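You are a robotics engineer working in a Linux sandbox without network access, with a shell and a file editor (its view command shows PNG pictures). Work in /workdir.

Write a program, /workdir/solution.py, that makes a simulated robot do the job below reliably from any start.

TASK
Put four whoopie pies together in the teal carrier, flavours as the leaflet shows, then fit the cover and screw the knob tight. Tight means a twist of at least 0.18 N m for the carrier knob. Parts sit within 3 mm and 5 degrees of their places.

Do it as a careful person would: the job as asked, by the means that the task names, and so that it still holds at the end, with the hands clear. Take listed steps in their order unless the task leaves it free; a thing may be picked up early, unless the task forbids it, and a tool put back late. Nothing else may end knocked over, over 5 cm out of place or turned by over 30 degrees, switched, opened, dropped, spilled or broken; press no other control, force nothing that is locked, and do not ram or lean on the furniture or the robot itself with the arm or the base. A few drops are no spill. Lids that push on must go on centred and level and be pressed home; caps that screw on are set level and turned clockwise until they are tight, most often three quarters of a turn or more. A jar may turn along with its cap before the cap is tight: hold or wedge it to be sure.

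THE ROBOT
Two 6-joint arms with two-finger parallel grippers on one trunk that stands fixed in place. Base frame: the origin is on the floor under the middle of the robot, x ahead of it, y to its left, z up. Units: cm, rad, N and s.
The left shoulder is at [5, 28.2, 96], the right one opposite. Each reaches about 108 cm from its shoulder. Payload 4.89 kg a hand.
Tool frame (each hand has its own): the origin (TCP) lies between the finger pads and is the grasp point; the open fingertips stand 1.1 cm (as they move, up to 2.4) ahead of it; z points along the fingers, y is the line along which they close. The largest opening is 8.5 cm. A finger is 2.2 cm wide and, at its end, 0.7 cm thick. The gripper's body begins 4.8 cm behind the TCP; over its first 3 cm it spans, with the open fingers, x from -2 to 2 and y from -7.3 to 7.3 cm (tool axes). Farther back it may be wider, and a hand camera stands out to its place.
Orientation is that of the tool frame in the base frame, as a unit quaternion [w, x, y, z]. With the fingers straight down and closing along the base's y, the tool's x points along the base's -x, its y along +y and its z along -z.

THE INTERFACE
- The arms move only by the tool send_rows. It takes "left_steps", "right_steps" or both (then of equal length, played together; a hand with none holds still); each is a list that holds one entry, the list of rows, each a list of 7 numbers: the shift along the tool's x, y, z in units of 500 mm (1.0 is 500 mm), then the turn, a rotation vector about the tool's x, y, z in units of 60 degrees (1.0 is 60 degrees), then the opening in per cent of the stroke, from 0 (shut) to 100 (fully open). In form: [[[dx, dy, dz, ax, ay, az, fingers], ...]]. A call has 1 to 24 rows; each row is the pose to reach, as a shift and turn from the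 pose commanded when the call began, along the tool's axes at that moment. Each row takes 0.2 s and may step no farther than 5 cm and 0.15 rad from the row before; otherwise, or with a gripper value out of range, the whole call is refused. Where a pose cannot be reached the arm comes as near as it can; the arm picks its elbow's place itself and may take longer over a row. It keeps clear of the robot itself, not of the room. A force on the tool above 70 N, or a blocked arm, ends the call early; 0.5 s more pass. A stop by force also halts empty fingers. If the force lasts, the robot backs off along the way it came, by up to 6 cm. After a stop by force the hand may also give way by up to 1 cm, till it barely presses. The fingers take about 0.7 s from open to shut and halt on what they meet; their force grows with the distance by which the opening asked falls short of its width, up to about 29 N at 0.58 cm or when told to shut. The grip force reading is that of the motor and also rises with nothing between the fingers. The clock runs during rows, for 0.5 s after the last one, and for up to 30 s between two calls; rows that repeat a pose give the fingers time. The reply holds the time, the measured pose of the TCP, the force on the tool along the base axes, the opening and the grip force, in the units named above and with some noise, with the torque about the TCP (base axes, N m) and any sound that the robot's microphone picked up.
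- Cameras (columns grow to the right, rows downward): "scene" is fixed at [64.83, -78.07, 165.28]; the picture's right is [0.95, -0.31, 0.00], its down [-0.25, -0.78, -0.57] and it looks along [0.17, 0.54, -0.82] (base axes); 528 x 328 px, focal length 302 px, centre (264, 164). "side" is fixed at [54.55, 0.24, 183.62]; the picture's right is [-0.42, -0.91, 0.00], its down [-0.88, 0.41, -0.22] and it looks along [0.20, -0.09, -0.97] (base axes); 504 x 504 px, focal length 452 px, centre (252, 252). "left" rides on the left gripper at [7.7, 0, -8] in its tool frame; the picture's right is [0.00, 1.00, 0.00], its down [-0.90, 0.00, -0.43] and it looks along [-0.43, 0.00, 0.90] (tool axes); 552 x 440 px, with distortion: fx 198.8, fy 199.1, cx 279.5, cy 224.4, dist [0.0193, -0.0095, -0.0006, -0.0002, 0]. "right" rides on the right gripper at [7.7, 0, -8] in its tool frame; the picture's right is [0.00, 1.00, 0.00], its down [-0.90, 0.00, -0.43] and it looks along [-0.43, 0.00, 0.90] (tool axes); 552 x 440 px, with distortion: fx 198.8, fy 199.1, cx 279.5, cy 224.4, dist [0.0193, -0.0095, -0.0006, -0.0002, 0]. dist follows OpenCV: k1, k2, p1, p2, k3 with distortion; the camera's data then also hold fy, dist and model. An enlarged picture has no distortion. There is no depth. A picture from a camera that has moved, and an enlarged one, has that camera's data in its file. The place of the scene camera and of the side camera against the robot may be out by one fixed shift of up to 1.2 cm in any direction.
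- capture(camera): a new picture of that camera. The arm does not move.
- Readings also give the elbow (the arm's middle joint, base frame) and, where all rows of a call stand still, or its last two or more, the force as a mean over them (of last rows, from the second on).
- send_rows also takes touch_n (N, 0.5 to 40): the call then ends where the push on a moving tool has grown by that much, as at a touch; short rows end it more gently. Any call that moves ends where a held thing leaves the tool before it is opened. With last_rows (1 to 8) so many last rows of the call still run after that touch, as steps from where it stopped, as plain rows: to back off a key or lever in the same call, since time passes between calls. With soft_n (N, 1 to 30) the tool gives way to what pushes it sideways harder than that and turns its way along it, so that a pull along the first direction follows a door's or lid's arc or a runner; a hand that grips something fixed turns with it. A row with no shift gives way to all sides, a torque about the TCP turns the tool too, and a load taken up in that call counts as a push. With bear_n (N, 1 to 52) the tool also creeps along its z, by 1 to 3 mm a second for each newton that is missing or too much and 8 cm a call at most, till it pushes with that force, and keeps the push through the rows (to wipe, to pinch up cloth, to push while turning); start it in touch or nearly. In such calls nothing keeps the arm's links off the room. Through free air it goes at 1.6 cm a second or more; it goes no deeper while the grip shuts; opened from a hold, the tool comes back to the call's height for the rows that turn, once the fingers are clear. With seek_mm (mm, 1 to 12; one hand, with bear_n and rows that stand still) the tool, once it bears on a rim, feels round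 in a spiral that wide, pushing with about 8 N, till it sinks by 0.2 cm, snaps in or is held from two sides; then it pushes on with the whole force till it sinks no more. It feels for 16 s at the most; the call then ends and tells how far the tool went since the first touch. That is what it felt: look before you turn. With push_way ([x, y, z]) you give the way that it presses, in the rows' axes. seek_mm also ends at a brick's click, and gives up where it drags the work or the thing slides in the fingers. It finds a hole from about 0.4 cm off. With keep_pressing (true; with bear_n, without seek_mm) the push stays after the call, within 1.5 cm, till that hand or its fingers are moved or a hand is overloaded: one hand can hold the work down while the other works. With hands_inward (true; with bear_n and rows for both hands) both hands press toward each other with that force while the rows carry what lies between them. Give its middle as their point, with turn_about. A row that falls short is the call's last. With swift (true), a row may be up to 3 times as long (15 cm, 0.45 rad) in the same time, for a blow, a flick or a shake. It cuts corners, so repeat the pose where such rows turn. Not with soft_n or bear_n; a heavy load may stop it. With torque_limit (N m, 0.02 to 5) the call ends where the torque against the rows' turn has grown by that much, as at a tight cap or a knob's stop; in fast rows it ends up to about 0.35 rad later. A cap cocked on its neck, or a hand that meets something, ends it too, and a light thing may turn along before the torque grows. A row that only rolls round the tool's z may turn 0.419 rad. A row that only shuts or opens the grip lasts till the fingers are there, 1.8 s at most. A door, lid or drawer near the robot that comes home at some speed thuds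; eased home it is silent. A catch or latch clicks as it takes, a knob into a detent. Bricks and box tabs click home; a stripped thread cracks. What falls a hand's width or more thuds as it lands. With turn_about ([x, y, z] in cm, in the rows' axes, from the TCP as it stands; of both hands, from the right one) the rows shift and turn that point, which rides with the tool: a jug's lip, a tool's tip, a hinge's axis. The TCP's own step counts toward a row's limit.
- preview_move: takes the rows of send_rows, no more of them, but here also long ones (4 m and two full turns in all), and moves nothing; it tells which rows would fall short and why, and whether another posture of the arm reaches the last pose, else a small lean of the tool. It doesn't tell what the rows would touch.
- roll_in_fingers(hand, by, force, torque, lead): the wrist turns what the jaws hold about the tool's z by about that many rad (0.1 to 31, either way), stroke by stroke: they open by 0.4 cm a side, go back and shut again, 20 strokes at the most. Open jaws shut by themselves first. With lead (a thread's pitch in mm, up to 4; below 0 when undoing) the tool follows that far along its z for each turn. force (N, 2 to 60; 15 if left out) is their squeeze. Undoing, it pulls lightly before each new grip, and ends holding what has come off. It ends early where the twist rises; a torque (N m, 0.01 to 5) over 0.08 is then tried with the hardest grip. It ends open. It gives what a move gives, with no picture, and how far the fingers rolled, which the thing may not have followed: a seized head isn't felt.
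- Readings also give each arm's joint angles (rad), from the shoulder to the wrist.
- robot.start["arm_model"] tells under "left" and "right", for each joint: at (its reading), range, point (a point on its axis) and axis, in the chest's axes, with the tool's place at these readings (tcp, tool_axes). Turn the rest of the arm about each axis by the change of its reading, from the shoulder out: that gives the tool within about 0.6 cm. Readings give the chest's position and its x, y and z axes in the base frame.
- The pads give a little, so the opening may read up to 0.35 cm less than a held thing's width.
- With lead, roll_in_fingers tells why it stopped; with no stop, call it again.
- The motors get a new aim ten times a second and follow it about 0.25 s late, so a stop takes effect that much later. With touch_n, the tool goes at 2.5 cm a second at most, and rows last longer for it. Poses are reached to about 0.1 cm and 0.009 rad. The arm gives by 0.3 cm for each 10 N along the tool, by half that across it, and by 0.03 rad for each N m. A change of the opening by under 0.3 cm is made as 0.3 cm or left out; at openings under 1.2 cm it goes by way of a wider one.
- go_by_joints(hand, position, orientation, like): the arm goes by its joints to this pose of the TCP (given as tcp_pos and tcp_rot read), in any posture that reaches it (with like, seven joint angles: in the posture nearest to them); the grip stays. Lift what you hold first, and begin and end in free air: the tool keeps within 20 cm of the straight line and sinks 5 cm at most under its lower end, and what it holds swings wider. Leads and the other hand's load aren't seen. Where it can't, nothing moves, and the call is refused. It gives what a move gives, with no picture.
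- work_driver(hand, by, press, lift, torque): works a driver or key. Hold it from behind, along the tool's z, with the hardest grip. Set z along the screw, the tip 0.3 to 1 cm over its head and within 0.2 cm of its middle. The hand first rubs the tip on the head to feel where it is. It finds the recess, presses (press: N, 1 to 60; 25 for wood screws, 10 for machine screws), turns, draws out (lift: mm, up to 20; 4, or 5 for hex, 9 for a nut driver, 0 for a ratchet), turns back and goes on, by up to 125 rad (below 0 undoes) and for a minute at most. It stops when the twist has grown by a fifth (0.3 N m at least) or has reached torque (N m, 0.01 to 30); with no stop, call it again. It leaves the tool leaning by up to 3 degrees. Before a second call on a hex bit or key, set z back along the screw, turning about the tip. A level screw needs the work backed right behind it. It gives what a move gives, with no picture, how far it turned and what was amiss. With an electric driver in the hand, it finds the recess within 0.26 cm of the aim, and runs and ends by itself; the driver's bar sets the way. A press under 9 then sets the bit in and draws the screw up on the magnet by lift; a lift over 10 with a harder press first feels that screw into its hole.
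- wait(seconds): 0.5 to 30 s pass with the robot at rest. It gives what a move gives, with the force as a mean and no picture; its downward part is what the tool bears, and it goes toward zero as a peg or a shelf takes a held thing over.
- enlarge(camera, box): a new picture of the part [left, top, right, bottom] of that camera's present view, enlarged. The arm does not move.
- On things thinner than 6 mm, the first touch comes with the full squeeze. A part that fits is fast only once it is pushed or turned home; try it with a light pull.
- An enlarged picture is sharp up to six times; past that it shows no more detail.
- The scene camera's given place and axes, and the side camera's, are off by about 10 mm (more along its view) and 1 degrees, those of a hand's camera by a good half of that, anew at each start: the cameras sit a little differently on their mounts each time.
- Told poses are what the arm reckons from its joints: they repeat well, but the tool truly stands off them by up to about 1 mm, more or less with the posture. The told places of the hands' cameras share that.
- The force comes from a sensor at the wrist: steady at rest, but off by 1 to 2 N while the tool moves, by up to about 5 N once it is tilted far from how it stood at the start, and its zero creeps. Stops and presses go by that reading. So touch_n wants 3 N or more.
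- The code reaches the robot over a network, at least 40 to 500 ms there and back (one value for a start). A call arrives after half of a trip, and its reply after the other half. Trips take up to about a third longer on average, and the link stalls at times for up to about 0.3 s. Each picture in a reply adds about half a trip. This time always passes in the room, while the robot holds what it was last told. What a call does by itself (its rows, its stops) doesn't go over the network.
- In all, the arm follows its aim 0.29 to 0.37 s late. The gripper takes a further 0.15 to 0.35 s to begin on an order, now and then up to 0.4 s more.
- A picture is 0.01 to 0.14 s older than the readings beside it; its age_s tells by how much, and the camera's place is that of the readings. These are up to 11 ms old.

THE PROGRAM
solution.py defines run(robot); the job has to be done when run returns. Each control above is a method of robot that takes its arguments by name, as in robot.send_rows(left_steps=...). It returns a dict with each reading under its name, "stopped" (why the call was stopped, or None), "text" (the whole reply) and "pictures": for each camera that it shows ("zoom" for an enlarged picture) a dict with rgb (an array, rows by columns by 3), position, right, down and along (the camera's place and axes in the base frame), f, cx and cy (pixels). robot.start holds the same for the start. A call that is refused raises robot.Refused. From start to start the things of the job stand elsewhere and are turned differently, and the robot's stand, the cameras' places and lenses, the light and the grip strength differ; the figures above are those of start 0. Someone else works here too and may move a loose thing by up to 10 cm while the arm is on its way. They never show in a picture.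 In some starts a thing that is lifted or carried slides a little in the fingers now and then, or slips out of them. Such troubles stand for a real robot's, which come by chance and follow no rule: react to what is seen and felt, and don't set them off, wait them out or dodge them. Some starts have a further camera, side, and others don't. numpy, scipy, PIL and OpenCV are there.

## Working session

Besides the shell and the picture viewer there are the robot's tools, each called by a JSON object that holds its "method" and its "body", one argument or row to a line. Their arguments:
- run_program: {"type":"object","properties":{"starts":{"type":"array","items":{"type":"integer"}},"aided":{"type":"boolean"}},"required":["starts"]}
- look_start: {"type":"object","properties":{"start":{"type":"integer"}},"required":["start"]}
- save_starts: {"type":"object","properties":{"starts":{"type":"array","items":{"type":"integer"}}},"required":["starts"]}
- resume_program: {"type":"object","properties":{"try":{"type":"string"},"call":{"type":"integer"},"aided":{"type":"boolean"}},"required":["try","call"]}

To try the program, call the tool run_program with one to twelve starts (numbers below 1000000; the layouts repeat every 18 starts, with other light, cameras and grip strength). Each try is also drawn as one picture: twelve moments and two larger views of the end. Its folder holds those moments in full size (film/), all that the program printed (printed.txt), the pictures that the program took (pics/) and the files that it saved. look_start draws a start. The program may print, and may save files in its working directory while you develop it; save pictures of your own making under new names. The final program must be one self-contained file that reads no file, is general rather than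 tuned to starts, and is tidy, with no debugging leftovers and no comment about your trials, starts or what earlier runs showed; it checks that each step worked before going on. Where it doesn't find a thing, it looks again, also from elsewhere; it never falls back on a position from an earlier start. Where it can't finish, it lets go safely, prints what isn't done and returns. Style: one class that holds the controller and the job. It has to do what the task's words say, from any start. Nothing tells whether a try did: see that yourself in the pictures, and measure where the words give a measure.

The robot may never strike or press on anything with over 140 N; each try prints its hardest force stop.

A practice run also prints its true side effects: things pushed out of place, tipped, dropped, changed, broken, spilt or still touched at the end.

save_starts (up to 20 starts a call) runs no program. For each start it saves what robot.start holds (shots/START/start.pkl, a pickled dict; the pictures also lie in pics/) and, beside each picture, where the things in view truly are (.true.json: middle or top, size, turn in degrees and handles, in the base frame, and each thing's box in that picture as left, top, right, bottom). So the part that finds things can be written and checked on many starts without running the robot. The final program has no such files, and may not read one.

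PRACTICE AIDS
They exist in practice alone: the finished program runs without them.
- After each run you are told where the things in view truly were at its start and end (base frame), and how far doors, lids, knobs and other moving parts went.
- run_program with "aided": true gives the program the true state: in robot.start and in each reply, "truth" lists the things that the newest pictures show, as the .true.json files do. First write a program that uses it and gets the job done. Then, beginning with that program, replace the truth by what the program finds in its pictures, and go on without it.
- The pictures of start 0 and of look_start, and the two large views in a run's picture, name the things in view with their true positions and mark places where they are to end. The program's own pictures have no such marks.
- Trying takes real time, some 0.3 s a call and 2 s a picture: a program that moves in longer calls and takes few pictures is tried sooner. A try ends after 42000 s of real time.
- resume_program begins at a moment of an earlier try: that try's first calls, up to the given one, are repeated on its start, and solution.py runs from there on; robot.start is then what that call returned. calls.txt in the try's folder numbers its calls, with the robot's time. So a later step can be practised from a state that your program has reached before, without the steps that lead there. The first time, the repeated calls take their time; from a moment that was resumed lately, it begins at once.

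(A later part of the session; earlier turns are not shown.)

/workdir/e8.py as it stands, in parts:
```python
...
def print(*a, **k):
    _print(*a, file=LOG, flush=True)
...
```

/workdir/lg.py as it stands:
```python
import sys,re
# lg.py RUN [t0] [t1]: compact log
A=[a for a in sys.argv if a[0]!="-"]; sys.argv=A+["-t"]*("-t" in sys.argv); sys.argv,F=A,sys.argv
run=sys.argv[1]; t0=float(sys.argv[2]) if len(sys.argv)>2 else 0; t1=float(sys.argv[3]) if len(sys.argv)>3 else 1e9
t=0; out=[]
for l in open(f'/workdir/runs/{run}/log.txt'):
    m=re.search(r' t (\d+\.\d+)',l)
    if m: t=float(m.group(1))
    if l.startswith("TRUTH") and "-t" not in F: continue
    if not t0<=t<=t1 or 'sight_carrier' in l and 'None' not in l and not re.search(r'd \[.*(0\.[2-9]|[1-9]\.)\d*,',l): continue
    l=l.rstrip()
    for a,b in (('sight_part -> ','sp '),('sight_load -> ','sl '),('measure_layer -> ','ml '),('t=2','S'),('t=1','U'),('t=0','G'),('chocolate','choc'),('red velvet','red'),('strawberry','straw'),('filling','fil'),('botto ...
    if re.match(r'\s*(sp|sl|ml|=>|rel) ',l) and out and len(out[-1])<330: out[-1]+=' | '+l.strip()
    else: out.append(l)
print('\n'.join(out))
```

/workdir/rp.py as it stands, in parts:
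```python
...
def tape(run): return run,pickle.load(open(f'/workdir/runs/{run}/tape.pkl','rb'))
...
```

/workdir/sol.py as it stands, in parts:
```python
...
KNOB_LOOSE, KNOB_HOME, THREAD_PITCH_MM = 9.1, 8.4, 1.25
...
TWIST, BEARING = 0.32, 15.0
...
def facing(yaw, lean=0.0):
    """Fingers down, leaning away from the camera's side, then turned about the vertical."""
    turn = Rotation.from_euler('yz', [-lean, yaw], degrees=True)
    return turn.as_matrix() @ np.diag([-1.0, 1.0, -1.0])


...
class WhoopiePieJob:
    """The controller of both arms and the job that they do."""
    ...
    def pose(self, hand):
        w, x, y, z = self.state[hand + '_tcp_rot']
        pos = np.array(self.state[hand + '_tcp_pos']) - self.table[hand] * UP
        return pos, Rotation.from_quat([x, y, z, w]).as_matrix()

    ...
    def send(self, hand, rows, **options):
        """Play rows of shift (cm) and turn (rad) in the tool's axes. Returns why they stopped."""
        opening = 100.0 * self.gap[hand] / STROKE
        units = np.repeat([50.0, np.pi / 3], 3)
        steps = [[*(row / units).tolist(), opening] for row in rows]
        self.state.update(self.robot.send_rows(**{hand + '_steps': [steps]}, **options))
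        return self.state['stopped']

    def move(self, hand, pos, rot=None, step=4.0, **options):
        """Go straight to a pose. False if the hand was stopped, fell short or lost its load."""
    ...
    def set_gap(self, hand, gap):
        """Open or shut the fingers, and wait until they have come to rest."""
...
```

View /workdir/v/a.png

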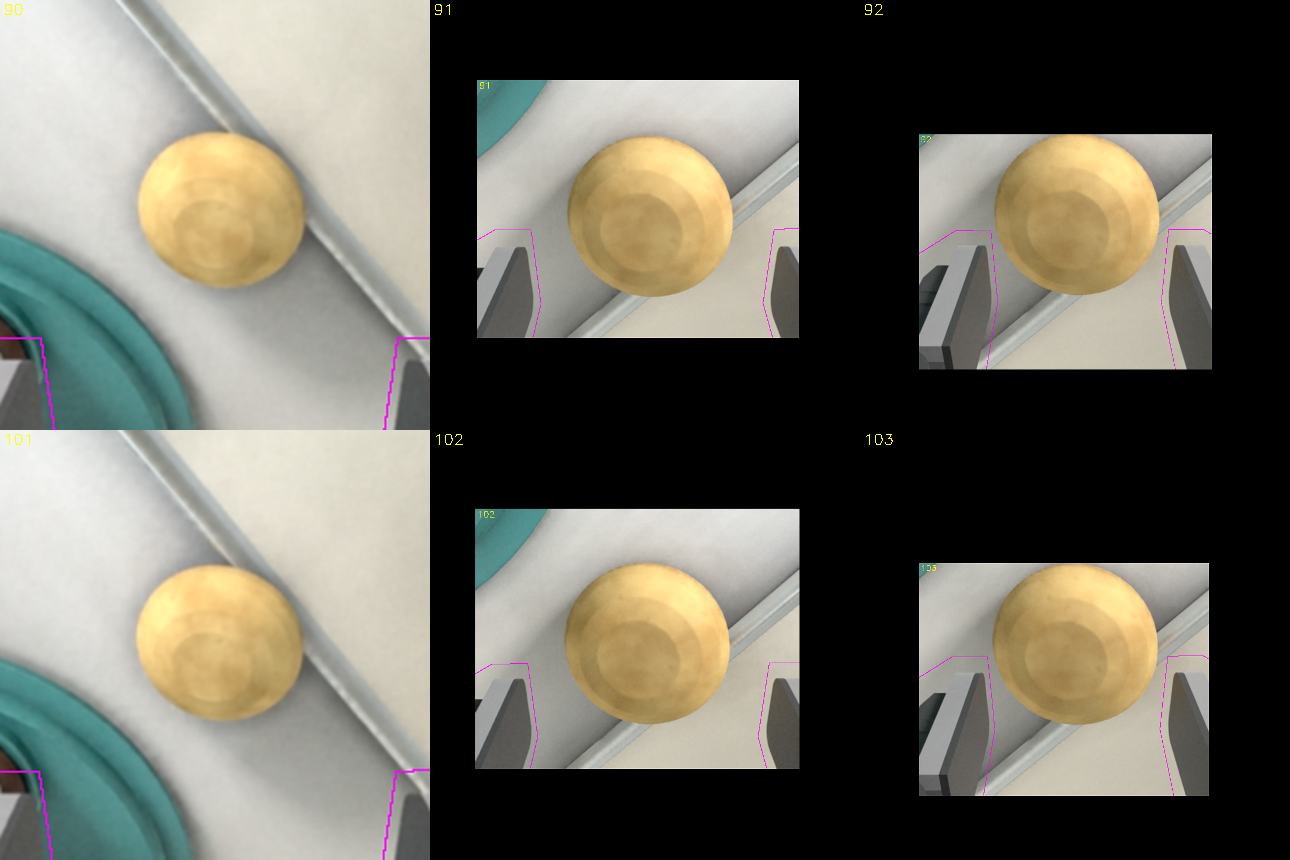

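```bash
cd /workdir; grep TRUTH runs/025_start46/log.txt; python lg.py 025_start46 60 | cut -c1-360 | grep -v "^ *\(find_relay\|put_down\|recover\)" | head -90
```

```text
TRUTH carrier [79.7, -16.4, 78.8] 3.00 mine [79.73, -16.49, 0.0] -8.74
TRUTH chocolate cake well 2 [0.14, 0.01] foot 75.40 tilt 180
TRUTH red velvet cak well 0 [-0.09, -0.04] foot 75.40 tilt 180
TRUTH chocolate cake well 3 [-0.14, 0.09] foot 75.40 tilt 180
TRUTH vanilla cake c well 1 [0.29, 0.04] foot 75.40 tilt 180
TRUTH marshmallow fi well 3 [-0.14, 0.09] foot 77.20 tilt 0
TRUTH marshmallow fi well 0 [0.01, -0.04] foot 77.20 tilt 0
TRUTH mint filling well 2 [0.04, -0.09] foot 77.20 tilt 0
TRUTH strawberry fil well 1 [0.19, 0.04] foot 77.20 tilt 0
TRUTH carrier cover well 4 [0.1, 0.0] foot 74.60 tilt 0
TRUTH chocolate cake well 2 [0.04, -0.09] foot 78.50 tilt 0
TRUTH red velvet cak well 0 [0.01, -0.04] foot 78.50 tilt 0
TRUTH chocolate cake well 3 [-0.14, -0.01] foot 78.50 tilt 0
TRUTH vanilla cake c well 1 [0.19, 0.04] foot 78.50 tilt 0
TRUTH carrier knob well 4 [0.0, 0.0] foot 82.40 tilt 0
add_layer 0 t 72.30
 pick R <bot red [66.67,10.01,0.4] U> bot 0 t 72.30 | sp R <bot red [66.61,9.9,0.4] S> bot 13 = v21 | sp R <bot red [66.61,9.9,0.4] S> bot 5 = v22 | => True [-0.0,0.0,3.09] 4.96 1.50 yaw0 lean-0 | sl v23 = True [-0.01,-0.0,3.09] 4.96 1.60 | sl v24 = True [-0.04,-0.0,3.09] 4.96 1.30 | rel <bot red [74.93,-20.01,1.4] S>
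 inspect [0] t 140.30 | ml v25 0 = [-0.01,0.0] | => True
add_layer 1 t 140.30
 pick R <bot vanilla [68.97,18.29,0.4] U> bot 0 t 140.30 | sp R <bot vanilla [68.92,18.18,0.4] S> bot 13 = v26 | sp R <bot vanilla [68.93,18.2,0.4] S> bot 5 = v27 | sl v28 = True [-0.03,-0.0,3.03] 4.92 0.90 | => True [-0.03,-0.0,3.03] 4.92 0.90 yaw-0 lean-0 | sl v29 = True [-0.03,-0.0,3.03] 4.92 0.50 | sl v30 = True [-0.04,-0.0,3.03] 4.92 1.10
 rel <bot vanilla [84.69,-12.95,1.42] S>
 inspect [1] t 180.70 | ml v31 1 = [0.08,-0.04] | => True
add_layer 2 t 180.70
 pick R <bot choc [74.95,7.72,0.4] U> bot 0 t 180.70 | sp R <bot choc [74.89,7.58,0.4] S> bot 13 = v32 | sp R <bot choc [74.87,7.62,0.4] S> bot 5 = v33 | sl v34 = True [-0.06,-0.0,3.07] 5.04 0.50 | => True [-0.06,-0.0,3.07] 5.04 0.50 yaw0 lean-0 | sl v35 = True [0.02,-0.0,3.07] 5.04 0.70 | sl v36 = True [-0.0,-0.0,3.07] 5.04 0.60
 rel <bot choc [83.27,-21.27,1.41] S>
 inspect [2] t 223 | ml v37 2 = [-0.03,0.02] | => True
add_layer 3 t 223
 pick L <bot choc [79.56,24.29,0.4] U> bot 0 t 229.90 | sp L <bot choc [79.55,24.29,0.4] S> bot 13 = v39 | sp L <bot choc [79.59,24.29,0.4] S> bot 5 = v40 | => True [0.01,0.0,2.9] 5.12 1.10 yaw0 lean0
 pick R <bot choc [66.96,10.24,0.45] S> bot 0 t 263.70 | sp R <bot choc [66.83,10.14,0.4] S> bot 13 = v41 | sp R <bot choc [66.83,10.17,0.4] S> bot 5 = v42 | => True [-0.02,0.0,2.96] 5 1.40 yaw-0 lean-0 | sl v43 = True [-0.02,0.0,2.96] 5 1.50 | sl v44 = True [-0.03,-0.0,2.96] 5 1.70 | rel <bot choc [76.16,-11.64,1.47] S>
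 inspect [3] t 310.60 | ml v45 3 = [-0.04,-0.01] | => True
inspect t 310.60 | ml v46 0 = [0.01,0.01] | ml v46 1 = [0.09,-0.03] | ml v46 2 = [-0.01,-0.01] | ml v46 3 = [-0.03,-0.03] | => True
add_layer 0 t 312.60
 pick R <fil white [68.03,-44.12,0.4] U> fil 0 t 312.60 | sp R <fil white [68.02,-44.11,0.4] S> fil 13 = v47 | sp R <fil white [68.05,-44.09,0.4] S> fil 5 = v48 | => True [0.03,-0.0,2.45] 4.56 1.50 yaw-0 lean-0 | sl v49 = True [0.05,-0.0,2.45] 4.56 2.10 | sl v50 = True [0.07,-0.0,2.45] 4.56 1.90 | rel <fil white [74.91,-20.08,3.23] S>
 inspect [0] t 352.60 | ml v51 0 = [0.02,-0.05] | => True
add_layer 1 t 352.60
 pick R <fil straw [75.96,-35.73,0.4] U> fil 0 t 352.60 | sp R <fil straw [75.92,-35.69,0.4] S> fil 13 = v52 | sp R <fil straw [75.94,-35.67,0.4] S> fil 5 = v53 | => True [-0.02,-0.0,2.47] 4.64 1.70 yaw-25 lean0 | sl v54 = True [-0.01,-0.0,2.47] 4.64 1.30 | sl v55 = True [-0.0,-0.0,2.47] 4.64 1.60 | rel <fil straw [84.63,-12.98,3.25] S>
 inspect [1] t 389.50 | ml v56 1 = [0.04,-0.06] | => True
add_layer 2 t 389.50
 pick R <fil mint [67.65,-36.09,0.4] U> fil 0 t 389.50 | sp R <fil mint [67.65,-36.11,0.4] S> fil 13 = v57 | sp R <fil mint [67.66,-36.1,0.4] S> fil 5 = v58 | => True [-0.09,-0.0,2.45] 4.52 2.40 yaw0 lean-0 | sl v59 = True [-0.04,-0.0,2.45] 4.52 2 | sl v60 = True [-0.04,-0.0,2.45] 4.52 1.90 | rel <fil mint [83.19,-21.31,3.26] S>
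 inspect [2] t 426.90 | ml v61 2 = [-0.09,0.0] | => True
add_layer 3 t 426.90
 pick R <fil white [84.41,-35.3,0.4] U> fil 0 t 426.90 | sp R <fil white [84.42,-35.31,0.4] S> fil 13 = v62 | sp R <fil white [84.44,-35.3,0.4] S> fil 5 = v63 | => True [-0.01,0.0,2.44] 4.48 1.40 yaw45 lean0 | sl v64 = True [0.03,-0.0,2.44] 4.48 1.90 | sl v65 = True [-0.0,0.0,2.44] 4.48 1.70 | rel <fil white [76.18,-11.6,3.17] S>
 inspect [3] t 466.70 | ml v66 3 = [-0.04,0.03] | => True
inspect t 466.70 | ml v67 0 = [0.04,-0.06] | ml v67 1 = [0.05,-0.06] | ml v67 2 = [-0.1,0.0] | ml v67 3 = [-0.04,0.04] | => True
add_layer 0 t 468.60
 pick L <top red [85.56,13.7,0.4] U> top 0 t 475.50 | sp L <top red [85.56,13.69,0.4] S> top 13 = v69 | sp L <top red [85.58,13.69,0.4] S> top 5 = v70 | sl v71 = True [0.0,-0.0,2.31] 5.04 0.30 | => True [0.0,-0.0,2.31] 5.04 0.30 yaw10 lean-0
 pick R <top red [66.97,10.3,0.46] S> top 0 t 507.50 | sp R <top red [66.87,10.2,0.4] S> top 13 = v73 | sp R <top red [66.85,10.23,0.4] S> top 5 = v74 | sl v75 = True [-0.03,-0.0,2.32] 5 0.90 | => True [-0.03,-0.0,2.32] 5 0.90 yaw-0 lean-0 | sl v76 = True [-0.03,-0.0,2.32] 5 0.50 | sl v77 = True [-0.01,-0.0,2.32] 5 0.90 | rel <top red [75.0,-20.02,4.5] S>
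 inspect [0] t 551.20 | ml v78 0 = [0.08,0.01] | => True
add_layer 1 t 551.20
 pick R <top vanilla [83.25,5.41,0.4] U> top 4 t 551.20 | sp R <top vanilla [83.19,5.29,0.4] S> top 13 = v79 | sp R <top vanilla [83.19,5.29,0.4] S> top 5 = v80 | sl v81 = True [0.06,0.0,2.29] 5.04 0.30 | => True [0.06,0.0,2.29] 5.04 0.30 yaw-0 lean4 | sl v82 = True [0.1,0.0,2.29] 5.04 0.90 | sl v83 = True [0.08,0.0,2.29] 5.04 0.70
 rel <top vanilla [84.54,-12.95,4.5] S>
 inspect [1] t 587.60 | ml v84 1 = [-0.0,-0.03] | => True
add_layer 2 t 587.60
 pick R <top choc [77.27,16.01,0.4] U> top 8 t 587.60 | sp R <top choc [77.21,15.9,0.4] S> top 13 = v85 | sp R <top choc [77.2,15.9,0.4] S> top 5 = v86 | sl v87 = True [0.07,-0.0,2.39] 4.92 0.90 | => True [0.07,-0.0,2.39] 4.92 0.90 yaw-0 lean8 | sl v88 = True [0.1,-0.0,2.39] 4.92 0.60 | sl v89 = True [0.02,-0.0,2.4] 4.92 1.40 | rel <top choc [83.25,-21.34,4.
 inspect [2] t 626.40 | ml v90 2 = [-0.06,-0.01] | => True
add_layer 3 t 626.40
 pick L <top choc [71.28,26.61,0.4] U> top 0 t 633.30 | sp L <top choc [71.28,26.59,0.4] S> top 13 = v92 | sp L <top choc [71.29,26.59,0.4] S> top 5 = v93 | => True [-0.03,0.0,2.33] 5.08 1.40 yaw-0 lean-0
 pick R <top choc [67.01,10.26,0.44] S> top 0 t 664.50 | sp R <top choc [66.88,10.15,0.4] S> top 13 = v95 | sp R <top choc [66.89,10.16,0.4] S> top 5 = v96 | => True [-0.02,-0.0,2.3] 5.08 1.50 yaw0 lean0 | sl v97 = True [-0.08,0.0,2.3] 5.08 1.60 | sl v98 = True [-0.04,0.0,2.3] 5.08 1.20 | rel <top choc [76.22,-11.67,4.54] S>
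 inspect [3] t 705.90 | ml v99 3 = [-0.06,-0.01] | => True
inspect t 705.90 | ml v100 0 = [0.09,0.03] | ml v100 1 = [0.0,-0.01] | ml v100 2 = [-0.06,-0.02] | ml v100 3 = [-0.05,-0.07] | => True
fit_cover t 708.20
 pick R <cover teal [82.12,-51.73,0.4] U> cover 0 t 708.20 | sp R <cover teal [82.12,-51.73,0.4] S> cover 13 = v101 | sp R <cover teal [82.11,-51.72,0.4] S> cover 5 = v102 | => True [0.04,0.0,8.89] 3.80 32.10 yaw0 lean0 | sl v103 = True [0.08,-0.0,8.89] 3.80 32.50 | sl v104 = True [0.09,-0.0,8.89] 3.80 32.30 | rel <cover teal [79.74,-16.5,0.65] S>
 cover_is_on -> = True
 pies_are_whole -> = True
fit_knob t 750.10
 pick L <knob white [87.42,21.94,0.4] U> knob 0 t 757.10 | sp L <knob white [87.91,21.98,0.4] S> knob 13 = v108 | sp L <knob white [87.91,21.99,0.4] S> knob 5 = v109 | => True [-0.05,0.0,3.91] 3.28 19.40 yaw0 lean-0
 pick R <knob white [67.01,10.15,0.49] S> knob 0 t 789.50 | sp R <knob white [66.9,10.01,0.4] S> knob 13 = v110 | sp R <knob white [66.92,10.05,0.4] S> knob 5 = v111 | => True [0.01,-0.0,4.02] 3.28 18.40 yaw0 lean-0 | sl v112 = True [0.14,-0.0,4.02] 3.28 19 | sl v113 = True [0.13,-0.0,4.02] 3.28 18.60
      ! call 477 t 828.40 stopped in row 11 (R hand): the force on the tool changed by as much as was asked; the  [79.84,-16.45,87.22] gap 3.28 19 F [-0.10,-0.10,-0.20] T [-0.04,-0.02,0]
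      ~ move R [79.86,-16.49,12.82] None False calls 1 off [-0.02,0.04,0.3] yaw0 lean0 lower
      ! call 478 t 830.10   [79.84,-16.45,87.22] gap 3.28 18.70 F [-1.40,-0.20,5.40] T [-0.06,0.04,0]
 tighten t 830.10
      ! call 479 t 898.40   [79.73,-16.46,86.95] gap 4.88 0 F [0.20,0.30,-0.40] T [-0.03,0.04,-0.01] 18.15
      ! call 480 t 967.40   [79.76,-16.43,86.81] gap 4.88 0.10 F [0.10,-0.30,-0.40] T [0.04,0.01,0.01] 15.71
      ! call 481 t 1005.80 the twist at the wrist rose to the torque asked for  [79.77,-16.41,86.70] gap 4.88 0 F [0,0.50,-0.20] T [-0.08,0,0] 3.96
      ! call 487 t 1015   [79.81,-16.41,86.68] gap 3.28 32.80 F [-3.70,-1.60,14.70] T [-0.13,0.08,0.45]
  twist -> = 0.47
END t 1025.70 calls 493 pics 113 real 1312.23
```

```bash
cd /workdir; for s in 38 39 40 41 42 44 45 48 49; do echo "== $s"; grep -E "survey [0-9]|refind|thud|twist ->|pies_are|cover_is_on|inspect -> = False|pick -> = False|find_wells" runs/025_start$s/log.txt | cut -c1-150 | tr -s ' ' | tr '\n' '|'; echo; done
```

```text
== 38
 find_wells -> = None -6.68| pick -> = False| pick -> = False| cover_is_on -> = True| pies_are_whole -> = True| twist -> = 0.47|
== 39
 find_wells -> = None 10.86| cover_is_on -> = True| pies_are_whole -> = True| twist -> = 0.39|
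== 40
 find_wells -> = None -10.71| cover_is_on -> = True| pies_are_whole -> = True| twist -> = 0.45|
== 41
 find_wells -> = None 1.14| cover_is_on -> = True| pies_are_whole -> = True| twist -> = 0.50|
== 42
 find_wells -> = None -10.04| pick -> = False| survey 0 filling mint t 400.10| survey 0 top vanilla t 636.30| survey 0 cover teal t 905.50| cover_is_on -> = True| pies_are_whole -> = True| twist -> = 0.34|
== 44
 find_wells -> = None -2.84| pick -> = False| survey 0 bottom vanilla t 227.20| inspect -> = False| pick -> = False| inspect -> = False| cover_is_on -> = True| pies_are_whole -> = True| twist -> = 0.44|
== 45
 find_wells -> = None -16.34| cover_is_on -> = True| pies_are_whole -> = True| twist -> = 0.45|
== 48
 find_wells -> = None 2.86| cover_is_on -> = True| pies_are_whole -> = True| twist -> = 0.35|
== 49
 find_wells -> = None -1.40| cover_is_on -> = True| pies_are_whole -> = True| twist -> = 0.43|
```

```bash
cd /workdir; ls runs/025_start46/film; tail -22 runs/025_start46/calls.txt | cut -c1-200; cat > q.py <<'EOF'
from rp import *
import sol
from scipy.spatial.transform import Rotation as R
for run in ('025_start46','025_start45'):
  T=tape(run)[1]; i0=[i for i,t in enumerate(T) if t[0]=='roll_in_fingers'][0]
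  for i in range(i0-1,min(len(T),i0+14)):
    n,k,r=T[i]
    if 'right_tcp_rot' not in r: continue
    w,x,y,z=r['right_tcp_rot']; rot=R.from_quat([x,y,z,w]).as_matrix()
    print(i,n,k,r['time_s'],r['right_tcp_pos'],'yaw %.1f'%np.degrees(np.arctan2(-rot[0,1],rot[1,1])),r['right_finger_gap'],r['right_grip_force'],r['right_ft_force'],r['right_torque'],r.get('heard') or '')
print(tape('025_start46')[1][481][2]['text'][:900])
EOF
python q.py
```

```text
00_0s.png
01_53s.png
02_95s.png
03_137s.png
04_191s.png
05_266s.png
06_330s.png
07_454s.png
08_623s.png
09_814s.png
10_967s.png
11_1026s.png
474 823.2 s send_rows
475 825.3 s send_rows
476 825.4 s enlarge
477 828.4 s send_rows
478 830.1 s send_rows
479 898.4 s roll_in_fingers
480 967.4 s roll_in_fingers
481 1005.8 s roll_in_fingers
482 1007.2 s send_rows
483 1008.3 s wait
484 1010.2 s send_rows
485 1012.2 s send_rows
486 1013.3 s wait
487 1015.0 s send_rows
488 1017.2 s send_rows
489 1018.3 s wait
490 1020.3 s send_rows
491 1021.8 s send_rows
492 1024.4 s send_rows
493 1025.7 s send_rows
494 1025.9 s capture
495 1026.0 s capture
478 send_rows {'right_steps': 5, 'bear_n': 6.0} 830.1 [79.84, -16.45, 87.22] yaw 0.1 3.28 18.7 [-1.4, -0.2, 5.4] [-0.06, 0.04, 0.0] 
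479 roll_in_fingers {'hand': 'right', 'by': 31.0, 'force': 25.0, 'torque': 0.16, 'lead': 1.25} 898.4 [79.73, -16.46, 86.95] yaw -139.6 4.88 0.0 [0.2, 0.3, -0.4] [-0.03, 0.04, -0.01] 
480 roll_in_fingers {'hand': 'right', 'by': 31.0, 'force': 25.0, 'torque': 0.16, 'lead': 1.25} 967.4 [79.76, -16.43, 86.81] yaw -139.8 4.88 0.1 [0.1, -0.3, -0.4] [0.04, 0.01, 0.01] 
481 roll_in_fingers {'hand': 'right', 'by': 31.0, 'force': 25.0, 'torque': 0.16, 'lead': 1.25} 1005.8 [79.77, -16.41, 86.7] yaw 50.1 4.88 0.0 [0.0, 0.5, -0.2] [-0.08, 0.0, 0.0] 
482 send_rows {'right_steps': 3} 1007.2 [79.77, -16.41, 86.7] yaw 50.1 4.88 0.1 [-0.1, 0.5, -0.2] [-0.07, -0.01, -0.01] 
483 wait {'seconds': 0.5} 1008.3 [79.77, -16.41, 86.7] yaw 50.1 4.88 0.0 [-0.1, 0.3, 0.0] [-0.04, -0.01, -0.01] 
484 send_rows {'right_steps': 6} 1010.2 [79.77, -16.41, 86.7] yaw 20.4 4.88 0.1 [0.2, 0.0, -0.5] [0.01, 0.02, -0.02] 
485 send_rows {'right_steps': 3} 1012.2 [79.77, -16.43, 86.71] yaw 20.3 3.28 32.3 [0.0, -1.0, -0.3] [0.25, 0.09, 0.13] 
486 wait {'seconds': 0.5} 1013.3 [79.77, -16.42, 86.71] yaw 20.1 3.28 32.6 [0.2, -1.4, -0.1] [0.26, 0.02, 0.01] 
487 send_rows {'right_steps': 5, 'bear_n': 15.0} 1015.0 [79.81, -16.41, 86.68] yaw 17.7 3.28 32.8 [-3.7, -1.6, 14.7] [-0.13, 0.08, 0.45] 
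488 send_rows {'right_steps': 3} 1017.2 [79.81, -16.41, 86.69] yaw 17.7 4.76 0.0 [-0.3, 0.0, -0.7] [0.0, -0.04, 0.0] 
489 wait {'seconds': 0.5} 1018.3 [79.81, -16.41, 86.68] yaw 17.7 4.76 0.1 [0.0, -0.3, -0.6] [0.04, 0.0, 0.0] 
490 send_rows {'right_steps': 6} 1020.3 [79.76, -16.39, 93.31] yaw 16.7 4.76 0.0 [-0.6, 0.1, -1.0] [-0.01, -0.08, -0.01] 
491 send_rows {'right_steps': 3} 1021.8 [79.83, -16.45, 94.03] yaw 17.7 4.76 0.1 [-0.4, 0.8, -1.1] [-0.11, -0.06, -0.01] 
492 send_rows {'right_steps': 9} 1024.4 [61.99, -40.03, 96.22] yaw 0.1 4.76 0.1 [-0.1, -0.1, 0.0] [0.03, 0.0, 0.0] 
544 send_rows {'right_steps': 5, 'bear_n': 6.0} 967.1 [78.43, -12.04, 87.08] yaw 0.1 3.4 19.1 [-1.5, -0.6, 6.3] [-0.02, 0.0, 0.04] 
545 roll_in_fingers {'hand': 'right', 'by': 31.0, 'force': 25.0, 'torque': 0.16, 'lead': 1.25} 1036.8 [78.44, -12.02, 86.91] yaw -139.7 5.03 0.0 [-0.3, 0.0, 0.1] [0.0, -0.05, 0.0] 
546 roll_in_fingers {'hand': 'right', 'by': 31.0, 'force': 25.0, 'torque': 0.16, 'lead': 1.25} 1105.4 [78.4, -12.05, 86.8] yaw -139.3 5.03 0.1 [-0.1, 0.1, 0.4] [-0.02, 0.0, 0.01] 
547 roll_in_fingers {'hand': 'right', 'by': 31.0, 'force': 25.0, 'torque': 0.16, 'lead': 1.25} 1143.1 [78.39, -12.05, 86.69] yaw 52.5 5.03 0.1 [0.1, 0.2, 0.6] [-0.02, 0.0, 0.01] 
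548 send_rows {'right_steps': 3} 1144.4 [78.39, -12.05, 86.69] yaw 52.5 4.76 0.0 [0.0, 0.3, 0.5] [-0.03, -0.01, 0.01] 
549 wait {'seconds': 0.5} 1145.5 [78.39, -12.05, 86.69] yaw 52.5 4.76 0.0 [0.0, 0.5, 0.6] [-0.07, -0.02, 0.01] 
550 send_rows {'right_steps': 7} 1147.7 [78.37, -12.03, 86.7] yaw 19.9 4.76 0.1 [0.2, -0.2, 0.3] [0.04, 0.03, 0.0] 
551 send_rows {'right_steps': 3} 1149.4 [78.38, -12.03, 86.71] yaw 20.0 3.4 30.6 [0.5, -2.8, 0.7] [0.34, 0.08, -0.12] 
552 wait {'seconds': 0.5} 1150.5 [78.38, -12.02, 86.7] yaw 20.0 3.4 30.6 [0.9, -1.9, 0.9] [0.49, 0.13, -0.1] 
553 send_rows {'right_steps': 5, 'bear_n': 15.0} 1152.3 [78.38, -12.02, 86.69] yaw 17.2 3.4 30.6 [-2.6, -2.2, 13.9] [0.26, 0.2, 0.27] 
554 send_rows {'right_steps': 5, 'bear_n': 15.0} 1154.0 [78.38, -12.02, 86.69] yaw 14.1 3.4 31.3 [-3.2, -2.1, 14.2] [0.0, 0.07, 0.45] 
555 send_rows {'right_steps': 3} 1156.2 [78.38, -12.02, 86.69] yaw 14.1 4.85 0.0 [0.0, -0.2, 0.3] [0.02, 0.0, 0.01] 
556 wait {'seconds': 0.5} 1157.3 [78.38, -12.02, 86.69] yaw 14.1 4.85 0.0 [-0.2, 0.0, 0.3] [0.0, -0.02, 0.01] 
557 send_rows {'right_steps': 6} 1159.3 [78.4, -12.02, 93.25] yaw 13.1 4.85 0.1 [0.2, -0.4, 0.0] [0.06, 0.03, 0.0] 
558 send_rows {'right_steps': 3} 1160.6 [78.4, -12.03, 93.98] yaw 14.1 4.88 0.1 [0.0, -0.2, 0.2] [0.03, 0.0, 0.01] 
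time_s: 1005.8
left_tcp_pos: [62.01, 40.0, 95.95]
left_tcp_rot: [-0.001, 0.0, 1.0, 0.001]
left_ft_force: [0.2, 0.8, 0.0]
left_mean force: [-0.03, 0.86, -0.07]
left_torque: [-0.13, 0.0, -0.01]
left_finger_gap: 4.8
left_grip_force: 0.0
left_joint angles: [-0.204, 0.22, 0.0, 1.808, 2.026, 1.573, -0.204]
left_elbow: [15.2, 43.2, 137.5]
right_tcp_pos: [79.77, -16.41, 86.7]
right_tcp_rot: [-0.003, -0.423, 0.906, -0.005]
right_ft_force: [0.0, 0.5, -0.2]
right_mean force: [-0.18, 0.6, -0.13]
right_torque: [-0.08, 0.0, 0.0]
right_finger_gap: 4.88
right_grip_force: 0.0
right_joint angles: [0.164, 0.805, 0.0, 1.147, 1.95, 1.581, -0.71]
right_elbow: [36.12, -36.3, 125.51]
chest position: [-0.01, 0.0, 96.0]
chest axes: [[1.0, 0.0, 0.0], [0.0, 1.0, 0.0], [0.0, 0.0, 1.0]]
fingers rolled: 3.962
strokes: 4
stopped: the twist at the wrist rose to the torque asked for
```

View /workdir/runs/025_start46/film.png

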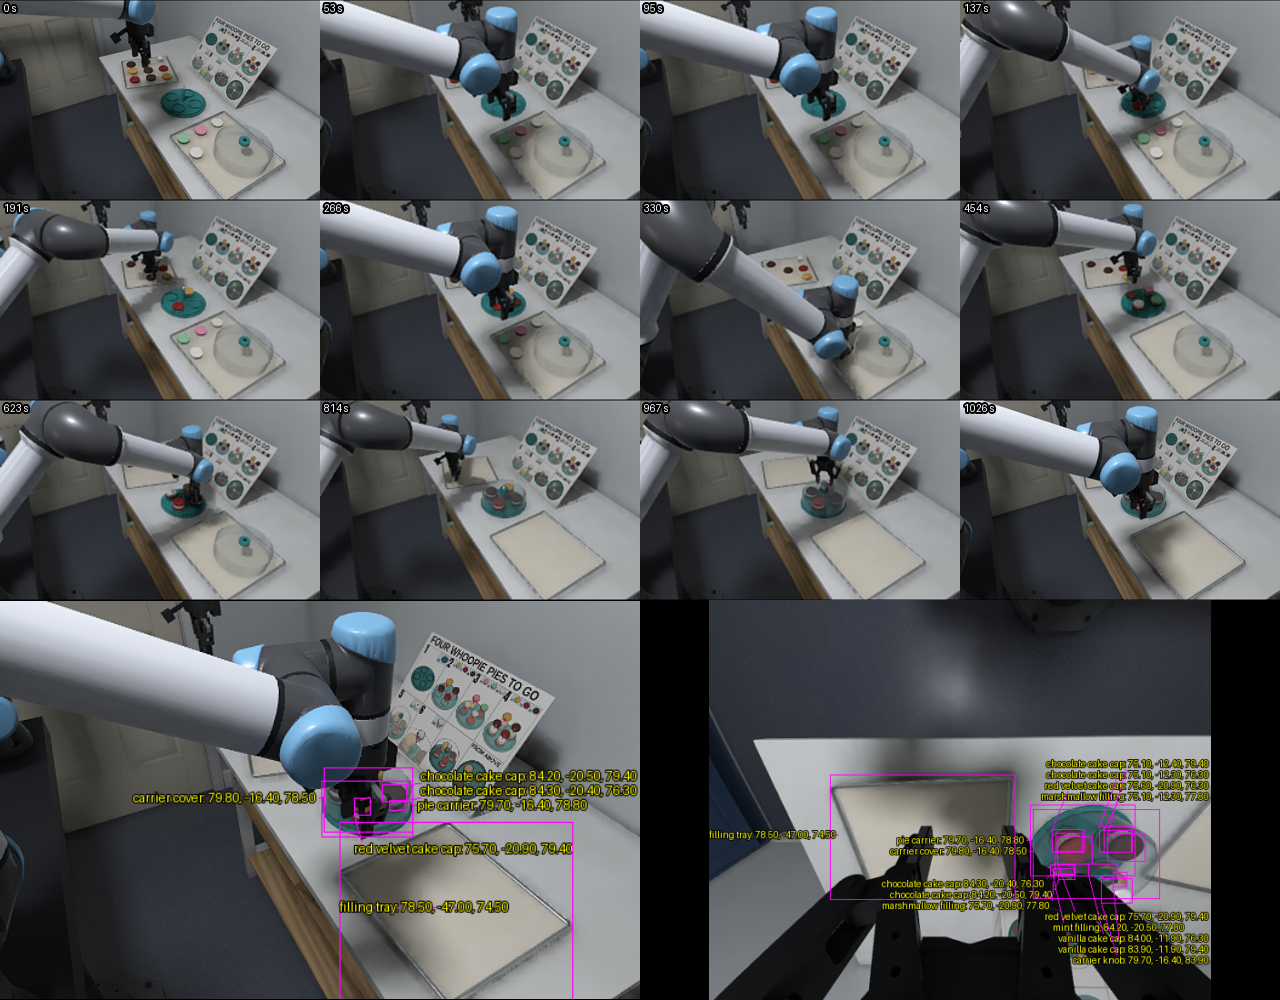

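```bash
cd /workdir; cat sol.py > solution.py; cat >> solution.py <<'EOF'

def run(robot):
    job = WhoopiePieJob.__new__(WhoopiePieJob)
    job.robot = robot; job.state = dict(robot.start); job.gap = {'left': 4.8, 'right': 2.8}; job.table = {'left': 74.0, 'right': 74.0}; job.held = None
    def show(tag):
        T = {}
        for cam in ('right', 'scene'):
            for t in robot.capture(camera=cam).get('truth') or []: T[t['name'], tuple(t['centre'])] = t
        print(tag, job.state.get('right_torque'), [(t['name'][-7:], t['centre'], t['yaw']) for t in T.values() if 'carrier' in t['name']], [t['centre'][:2] for t in T.values() if 'cap' in t['name'] and t['centre'][2] < 77])
    show('start')
    job.state.update(robot.roll_in_fingers(hand='right', by=31.0, force=25.0, torque=TWIST / 2, lead=THREAD_PITCH_MM)); print(job.state['stopped'], job.state['fingers rolled'])
    show('rolled')
    job.set_gap('right', 4.8)
    job.move('right', job.pose('right')[0], facing(20)); show('turned')
    job.set_gap('right', 0.0); show('shut')
    job.send('right', np.outer([1, 2, 3, 3, 3], [0, 0, 0, 0, 0, 0.02]), bear_n=BEARING); show('twisted')
    job.set_gap('right', 4.8); show('open')
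EOF
python -c "import solution"
```

```text
(no output)
```

{"method": "resume_program", "body": {
  "try": "025_start46",
  "call": 480,
  "aided": true
}}

```text
start 46: the program ran to its end; ended at 1021 s after 21 calls; force stops 0; side effects: none; picture: runs/026_start46/film.png
truly, at the start (base frame, cm): pie carrier middle [79.8, -16.4, 78.8], turned -99.0 degrees; chocolate cake cap middle [74.9, 7.7, 75.3], turned 164.0 degrees; marshmallow filling middle [84.5, -35.2, 75.0], turned -87.0 degrees; chocolate cake cap middle [77.2, 16.0, 75.3], turned -106.0 degrees; red velvet cake cap middle [66.6, 10.0, 75.3], turned -156.0 degrees; marshmallow filling middle [68.1, -44.0, 75.0], turned -87.0 degrees; red velvet cake cap middle [85.5, 13.7, 75.3], turned -36.0 degrees; chocolate cake cap middle [79.5, 24.2, 75.3], turned -116.0 degrees; mint filling middle [67.7, -36.0, 75.0], turned -87.0 degrees; chocolate cake cap middle [71.2, 26.6, 75.3], turned 34.0 degrees; vanilla cake cap middle [68.9, 18.3, 75.3], turned -76.0 degrees; strawberry filling middle [76.0, -35.6, 75.0], turned -87.0 degrees; vanilla cake cap middle [83.2, 5.4, 75.3], turned 104.0 degrees; carrier cover middle [82.2, -51.6, 78.3], turned -87.0 degrees; carrier knob middle [87.8, 21.9, 75.9], turned -106.0 degrees; cake tray middle [77.2, 16.0, 74.5], turned -106.0 degrees
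truly, at the end (base frame, cm): pie carrier middle [79.7, -16.4, 78.8], turned -99.0 degrees; chocolate cake cap middle [83.2, -21.2, 76.3], turned 159.0 degrees; marshmallow filling middle [76.2, -11.5, 77.8], turned -138.0 degrees; chocolate cake cap middle [83.2, -21.3, 79.4], turned -150.0 degrees; red velvet cake cap middle [74.9, -19.9, 76.3], turned -156.0 degrees; marshmallow filling middle [74.9, -20.0, 77.8], turned -87.0 degrees; red velvet cake cap middle [75.0, -19.9, 79.4], turned -45.0 degrees; chocolate cake cap middle [76.2, -11.5, 76.3], turned -120.0 degrees; mint filling middle [83.2, -21.2, 77.8], turned -92.0 degrees; chocolate cake cap middle [76.2, -11.6, 79.4], turned -6.0 degrees; vanilla cake cap middle [84.7, -12.9, 76.3], turned -75.0 degrees; strawberry filling middle [84.7, -12.9, 77.8], turned -63.0 degrees; vanilla cake cap middle [84.6, -12.9, 79.4], turned 105.0 degrees; carrier cover middle [79.8, -16.5, 78.5], turned -98.0 degrees; carrier knob middle [79.7, -16.4, 83.9], turned -116.0 degrees; leaflet middle [108.2, -11.0, 87.3], turned -93.0 degrees
start [0.04, 0.01, 0.01] [('carrier', [79.8, -16.4, 78.8], -99.0), ('r cover', [79.8, -16.5, 78.5], -98.0), ('er knob', [79.8, -16.4, 84.0], 115.0)] [[83.3, -21.2], [74.9, -19.9], [76.2, -11.5], [84.7, -12.9]]
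the twist at the wrist rose to the torque asked for 3.962
rolled [0.0, 0.0, 0.0] [('carrier', [79.7, -16.4, 78.8], -99.0), ('r cover', [79.8, -16.5, 78.5], -98.0), ('er knob', [79.7, -16.4, 83.9], -113.0)] [[83.2, -21.2], [74.9, -19.9], [76.2, -11.5], [84.7, -12.9]]
turned [-0.04, -0.04, -0.01] [('carrier', [79.7, -16.4, 78.8], -99.0), ('r cover', [79.8, -16.5, 78.5], -98.0), ('er knob', [79.7, -16.4, 83.9], -113.0)] [[83.2, -21.2], [74.9, -19.9], [76.2, -11.5], [84.7, -12.9]]
shut [-0.38, -0.11, 0.17] [('carrier', [79.7, -16.4, 78.8], -99.0), ('r cover', [79.8, -16.5, 78.5], -98.0), ('er knob', [79.7, -16.4, 83.9], -113.0)] [[83.2, -21.2], [74.9, -19.9], [76.2, -11.5], [84.7, -12.9]]
twisted [-0.4, 0.03, 0.35] [('carrier', [79.7, -16.4, 78.8], -99.0), ('r cover', [79.8, -16.5, 78.5], -98.0), ('er knob', [79.7, -16.4, 83.9], -116.0)] [[83.2, -21.2], [74.9, -19.9], [76.2, -11.5], [84.7, -12.9]]
open [-0.09, -0.01, 0.0] [('carrier', [79.7, -16.4, 78.8], -99.0), ('r cover', [79.8, -16.5, 78.5], -98.0), ('er knob', [79.7, -16.4, 83.9], -116.0)] [[83.2, -21.2], [74.9, -19.9], [76.2, -11.5], [84.7, -12.9]]
```

```bash
cd /workdir; cat sol.py > solution.py; cat >> solution.py <<'EOF'

def run(robot):
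    job = WhoopiePieJob.__new__(WhoopiePieJob)
    job.robot = robot; job.state = dict(robot.start); job.gap = {'left': 4.8, 'right': 2.8}; job.table = {'left': 74.0, 'right': 74.0}; job.held = None
    out = open('exp.txt', 'w'); rng = np.random.default_rng(1)
    def truth():
        T = {}
        for t in robot.capture(camera='right').get('truth') or []: T[t['name']] = t
        return ' '.join('%s%s' % (k[-5:], T[k]['yaw']) for k in ('pie carrier', 'carrier cover', 'carrier knob') if k in T), T.get('pie carrier', {}).get('centre')
    job.state.update(robot.roll_in_fingers(hand='right', by=31.0, force=25.0, torque=TWIST / 2, lead=THREAD_PITCH_MM))
    job.set_gap('right', 4.8)
    base = job.pose('right')[0]
    for k in range(45):
        bear = (15.0, None, 15.0)[k % 3]
        job.move('right', base + np.r_[rng.normal(0, 0.05, 2), rng.uniform(-.3, 0)], facing(rng.uniform(10, 30)))
        job.set_gap('right', 0.0); tz = [job.state['right_torque'][2]]
        for _ in range(5):
            job.send('right', np.outer([1, 2, 3, 3, 3], [0, 0, 0, 0, 0, 0.02]), **({'bear_n': bear} if bear else {}))
            tz.append(job.state['right_torque'][2])
            if tz[-1] > 0.32: break
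        F = job.state['right_ft_force']
        job.set_gap('right', 4.8)
        print(k, bear, tz, F, *truth(), file=out, flush=True)
        job.set_gap('right', 0.0)
        job.send('right', np.outer([1, 2, 3, 3, 3], [0, 0, 0, 0, 0, -0.02 * (len(tz) - 1) - 0.005]))
        t = job.state['right_torque'][2]
        job.set_gap('right', 4.8)
        print('     undone', t, file=out, flush=True)
EOF
python -c "import solution"
```

```text
(no output)
```

{"method": "resume_program", "body": {
  "try": "025_start46",
  "call": 480,
  "aided": true
}}

```text
start 46: the program ran to its end; ended at 2153 s after 749 calls; force stops 0; side effects: none; picture: runs/027_start46/film.png
truly, at the start (base frame, cm): pie carrier middle [79.8, -16.4, 78.8], turned -99.0 degrees; chocolate cake cap middle [74.9, 7.7, 75.3], turned 164.0 degrees; marshmallow filling middle [84.5, -35.2, 75.0], turned -87.0 degrees; chocolate cake cap middle [77.2, 16.0, 75.3], turned -106.0 degrees; red velvet cake cap middle [66.6, 10.0, 75.3], turned -156.0 degrees; marshmallow filling middle [68.1, -44.0, 75.0], turned -87.0 degrees; red velvet cake cap middle [85.5, 13.7, 75.3], turned -36.0 degrees; chocolate cake cap middle [79.5, 24.2, 75.3], turned -116.0 degrees; mint filling middle [67.7, -36.0, 75.0], turned -87.0 degrees; chocolate cake cap middle [71.2, 26.6, 75.3], turned 34.0 degrees; vanilla cake cap middle [68.9, 18.3, 75.3], turned -76.0 degrees; strawberry filling middle [76.0, -35.6, 75.0], turned -87.0 degrees; vanilla cake cap middle [83.2, 5.4, 75.3], turned 104.0 degrees; carrier cover middle [82.2, -51.6, 78.3], turned -87.0 degrees; carrier knob middle [87.8, 21.9, 75.9], turned -106.0 degrees; cake tray middle [77.2, 16.0, 74.5], turned -106.0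 degrees
truly, at the end (base frame, cm): pie carrier middle [80.4, -16.2, 78.8], turned -103.0 degrees; chocolate cake cap middle [83.6, -21.3, 76.3], turned 155.0 degrees; marshmallow filling middle [77.0, -11.0, 77.8], turned -142.0 degrees; chocolate cake cap middle [83.6, -21.3, 79.4], turned -155.0 degrees; red velvet cake cap middle [75.2, -19.4, 76.3], turned -161.0 degrees; marshmallow filling middle [75.2, -19.5, 77.8], turned -92.0 degrees; red velvet cake cap middle [75.3, -19.4, 79.4], turned -50.0 degrees; chocolate cake cap middle [77.0, -11.0, 76.3], turned -124.0 degrees; mint filling middle [83.5, -21.3, 77.8], turned -97.0 degrees; chocolate cake cap middle [77.0, -11.1, 79.4], turned -10.0 degrees; vanilla cake cap middle [85.7, -13.0, 76.3], turned -81.0 degrees; strawberry filling middle [85.6, -13.0, 77.8], turned -68.0 degrees; vanilla cake cap middle [85.6, -13.0, 79.4], turned 99.0 degrees; carrier cover middle [80.4, -16.2, 78.5], turned -102.0 degrees; carrier knob middle [80.4, -16.2, 83.9], turned -67.0 degrees; leaflet middle [108.2, -11.0, 87.3], turned -93.0 degrees
```

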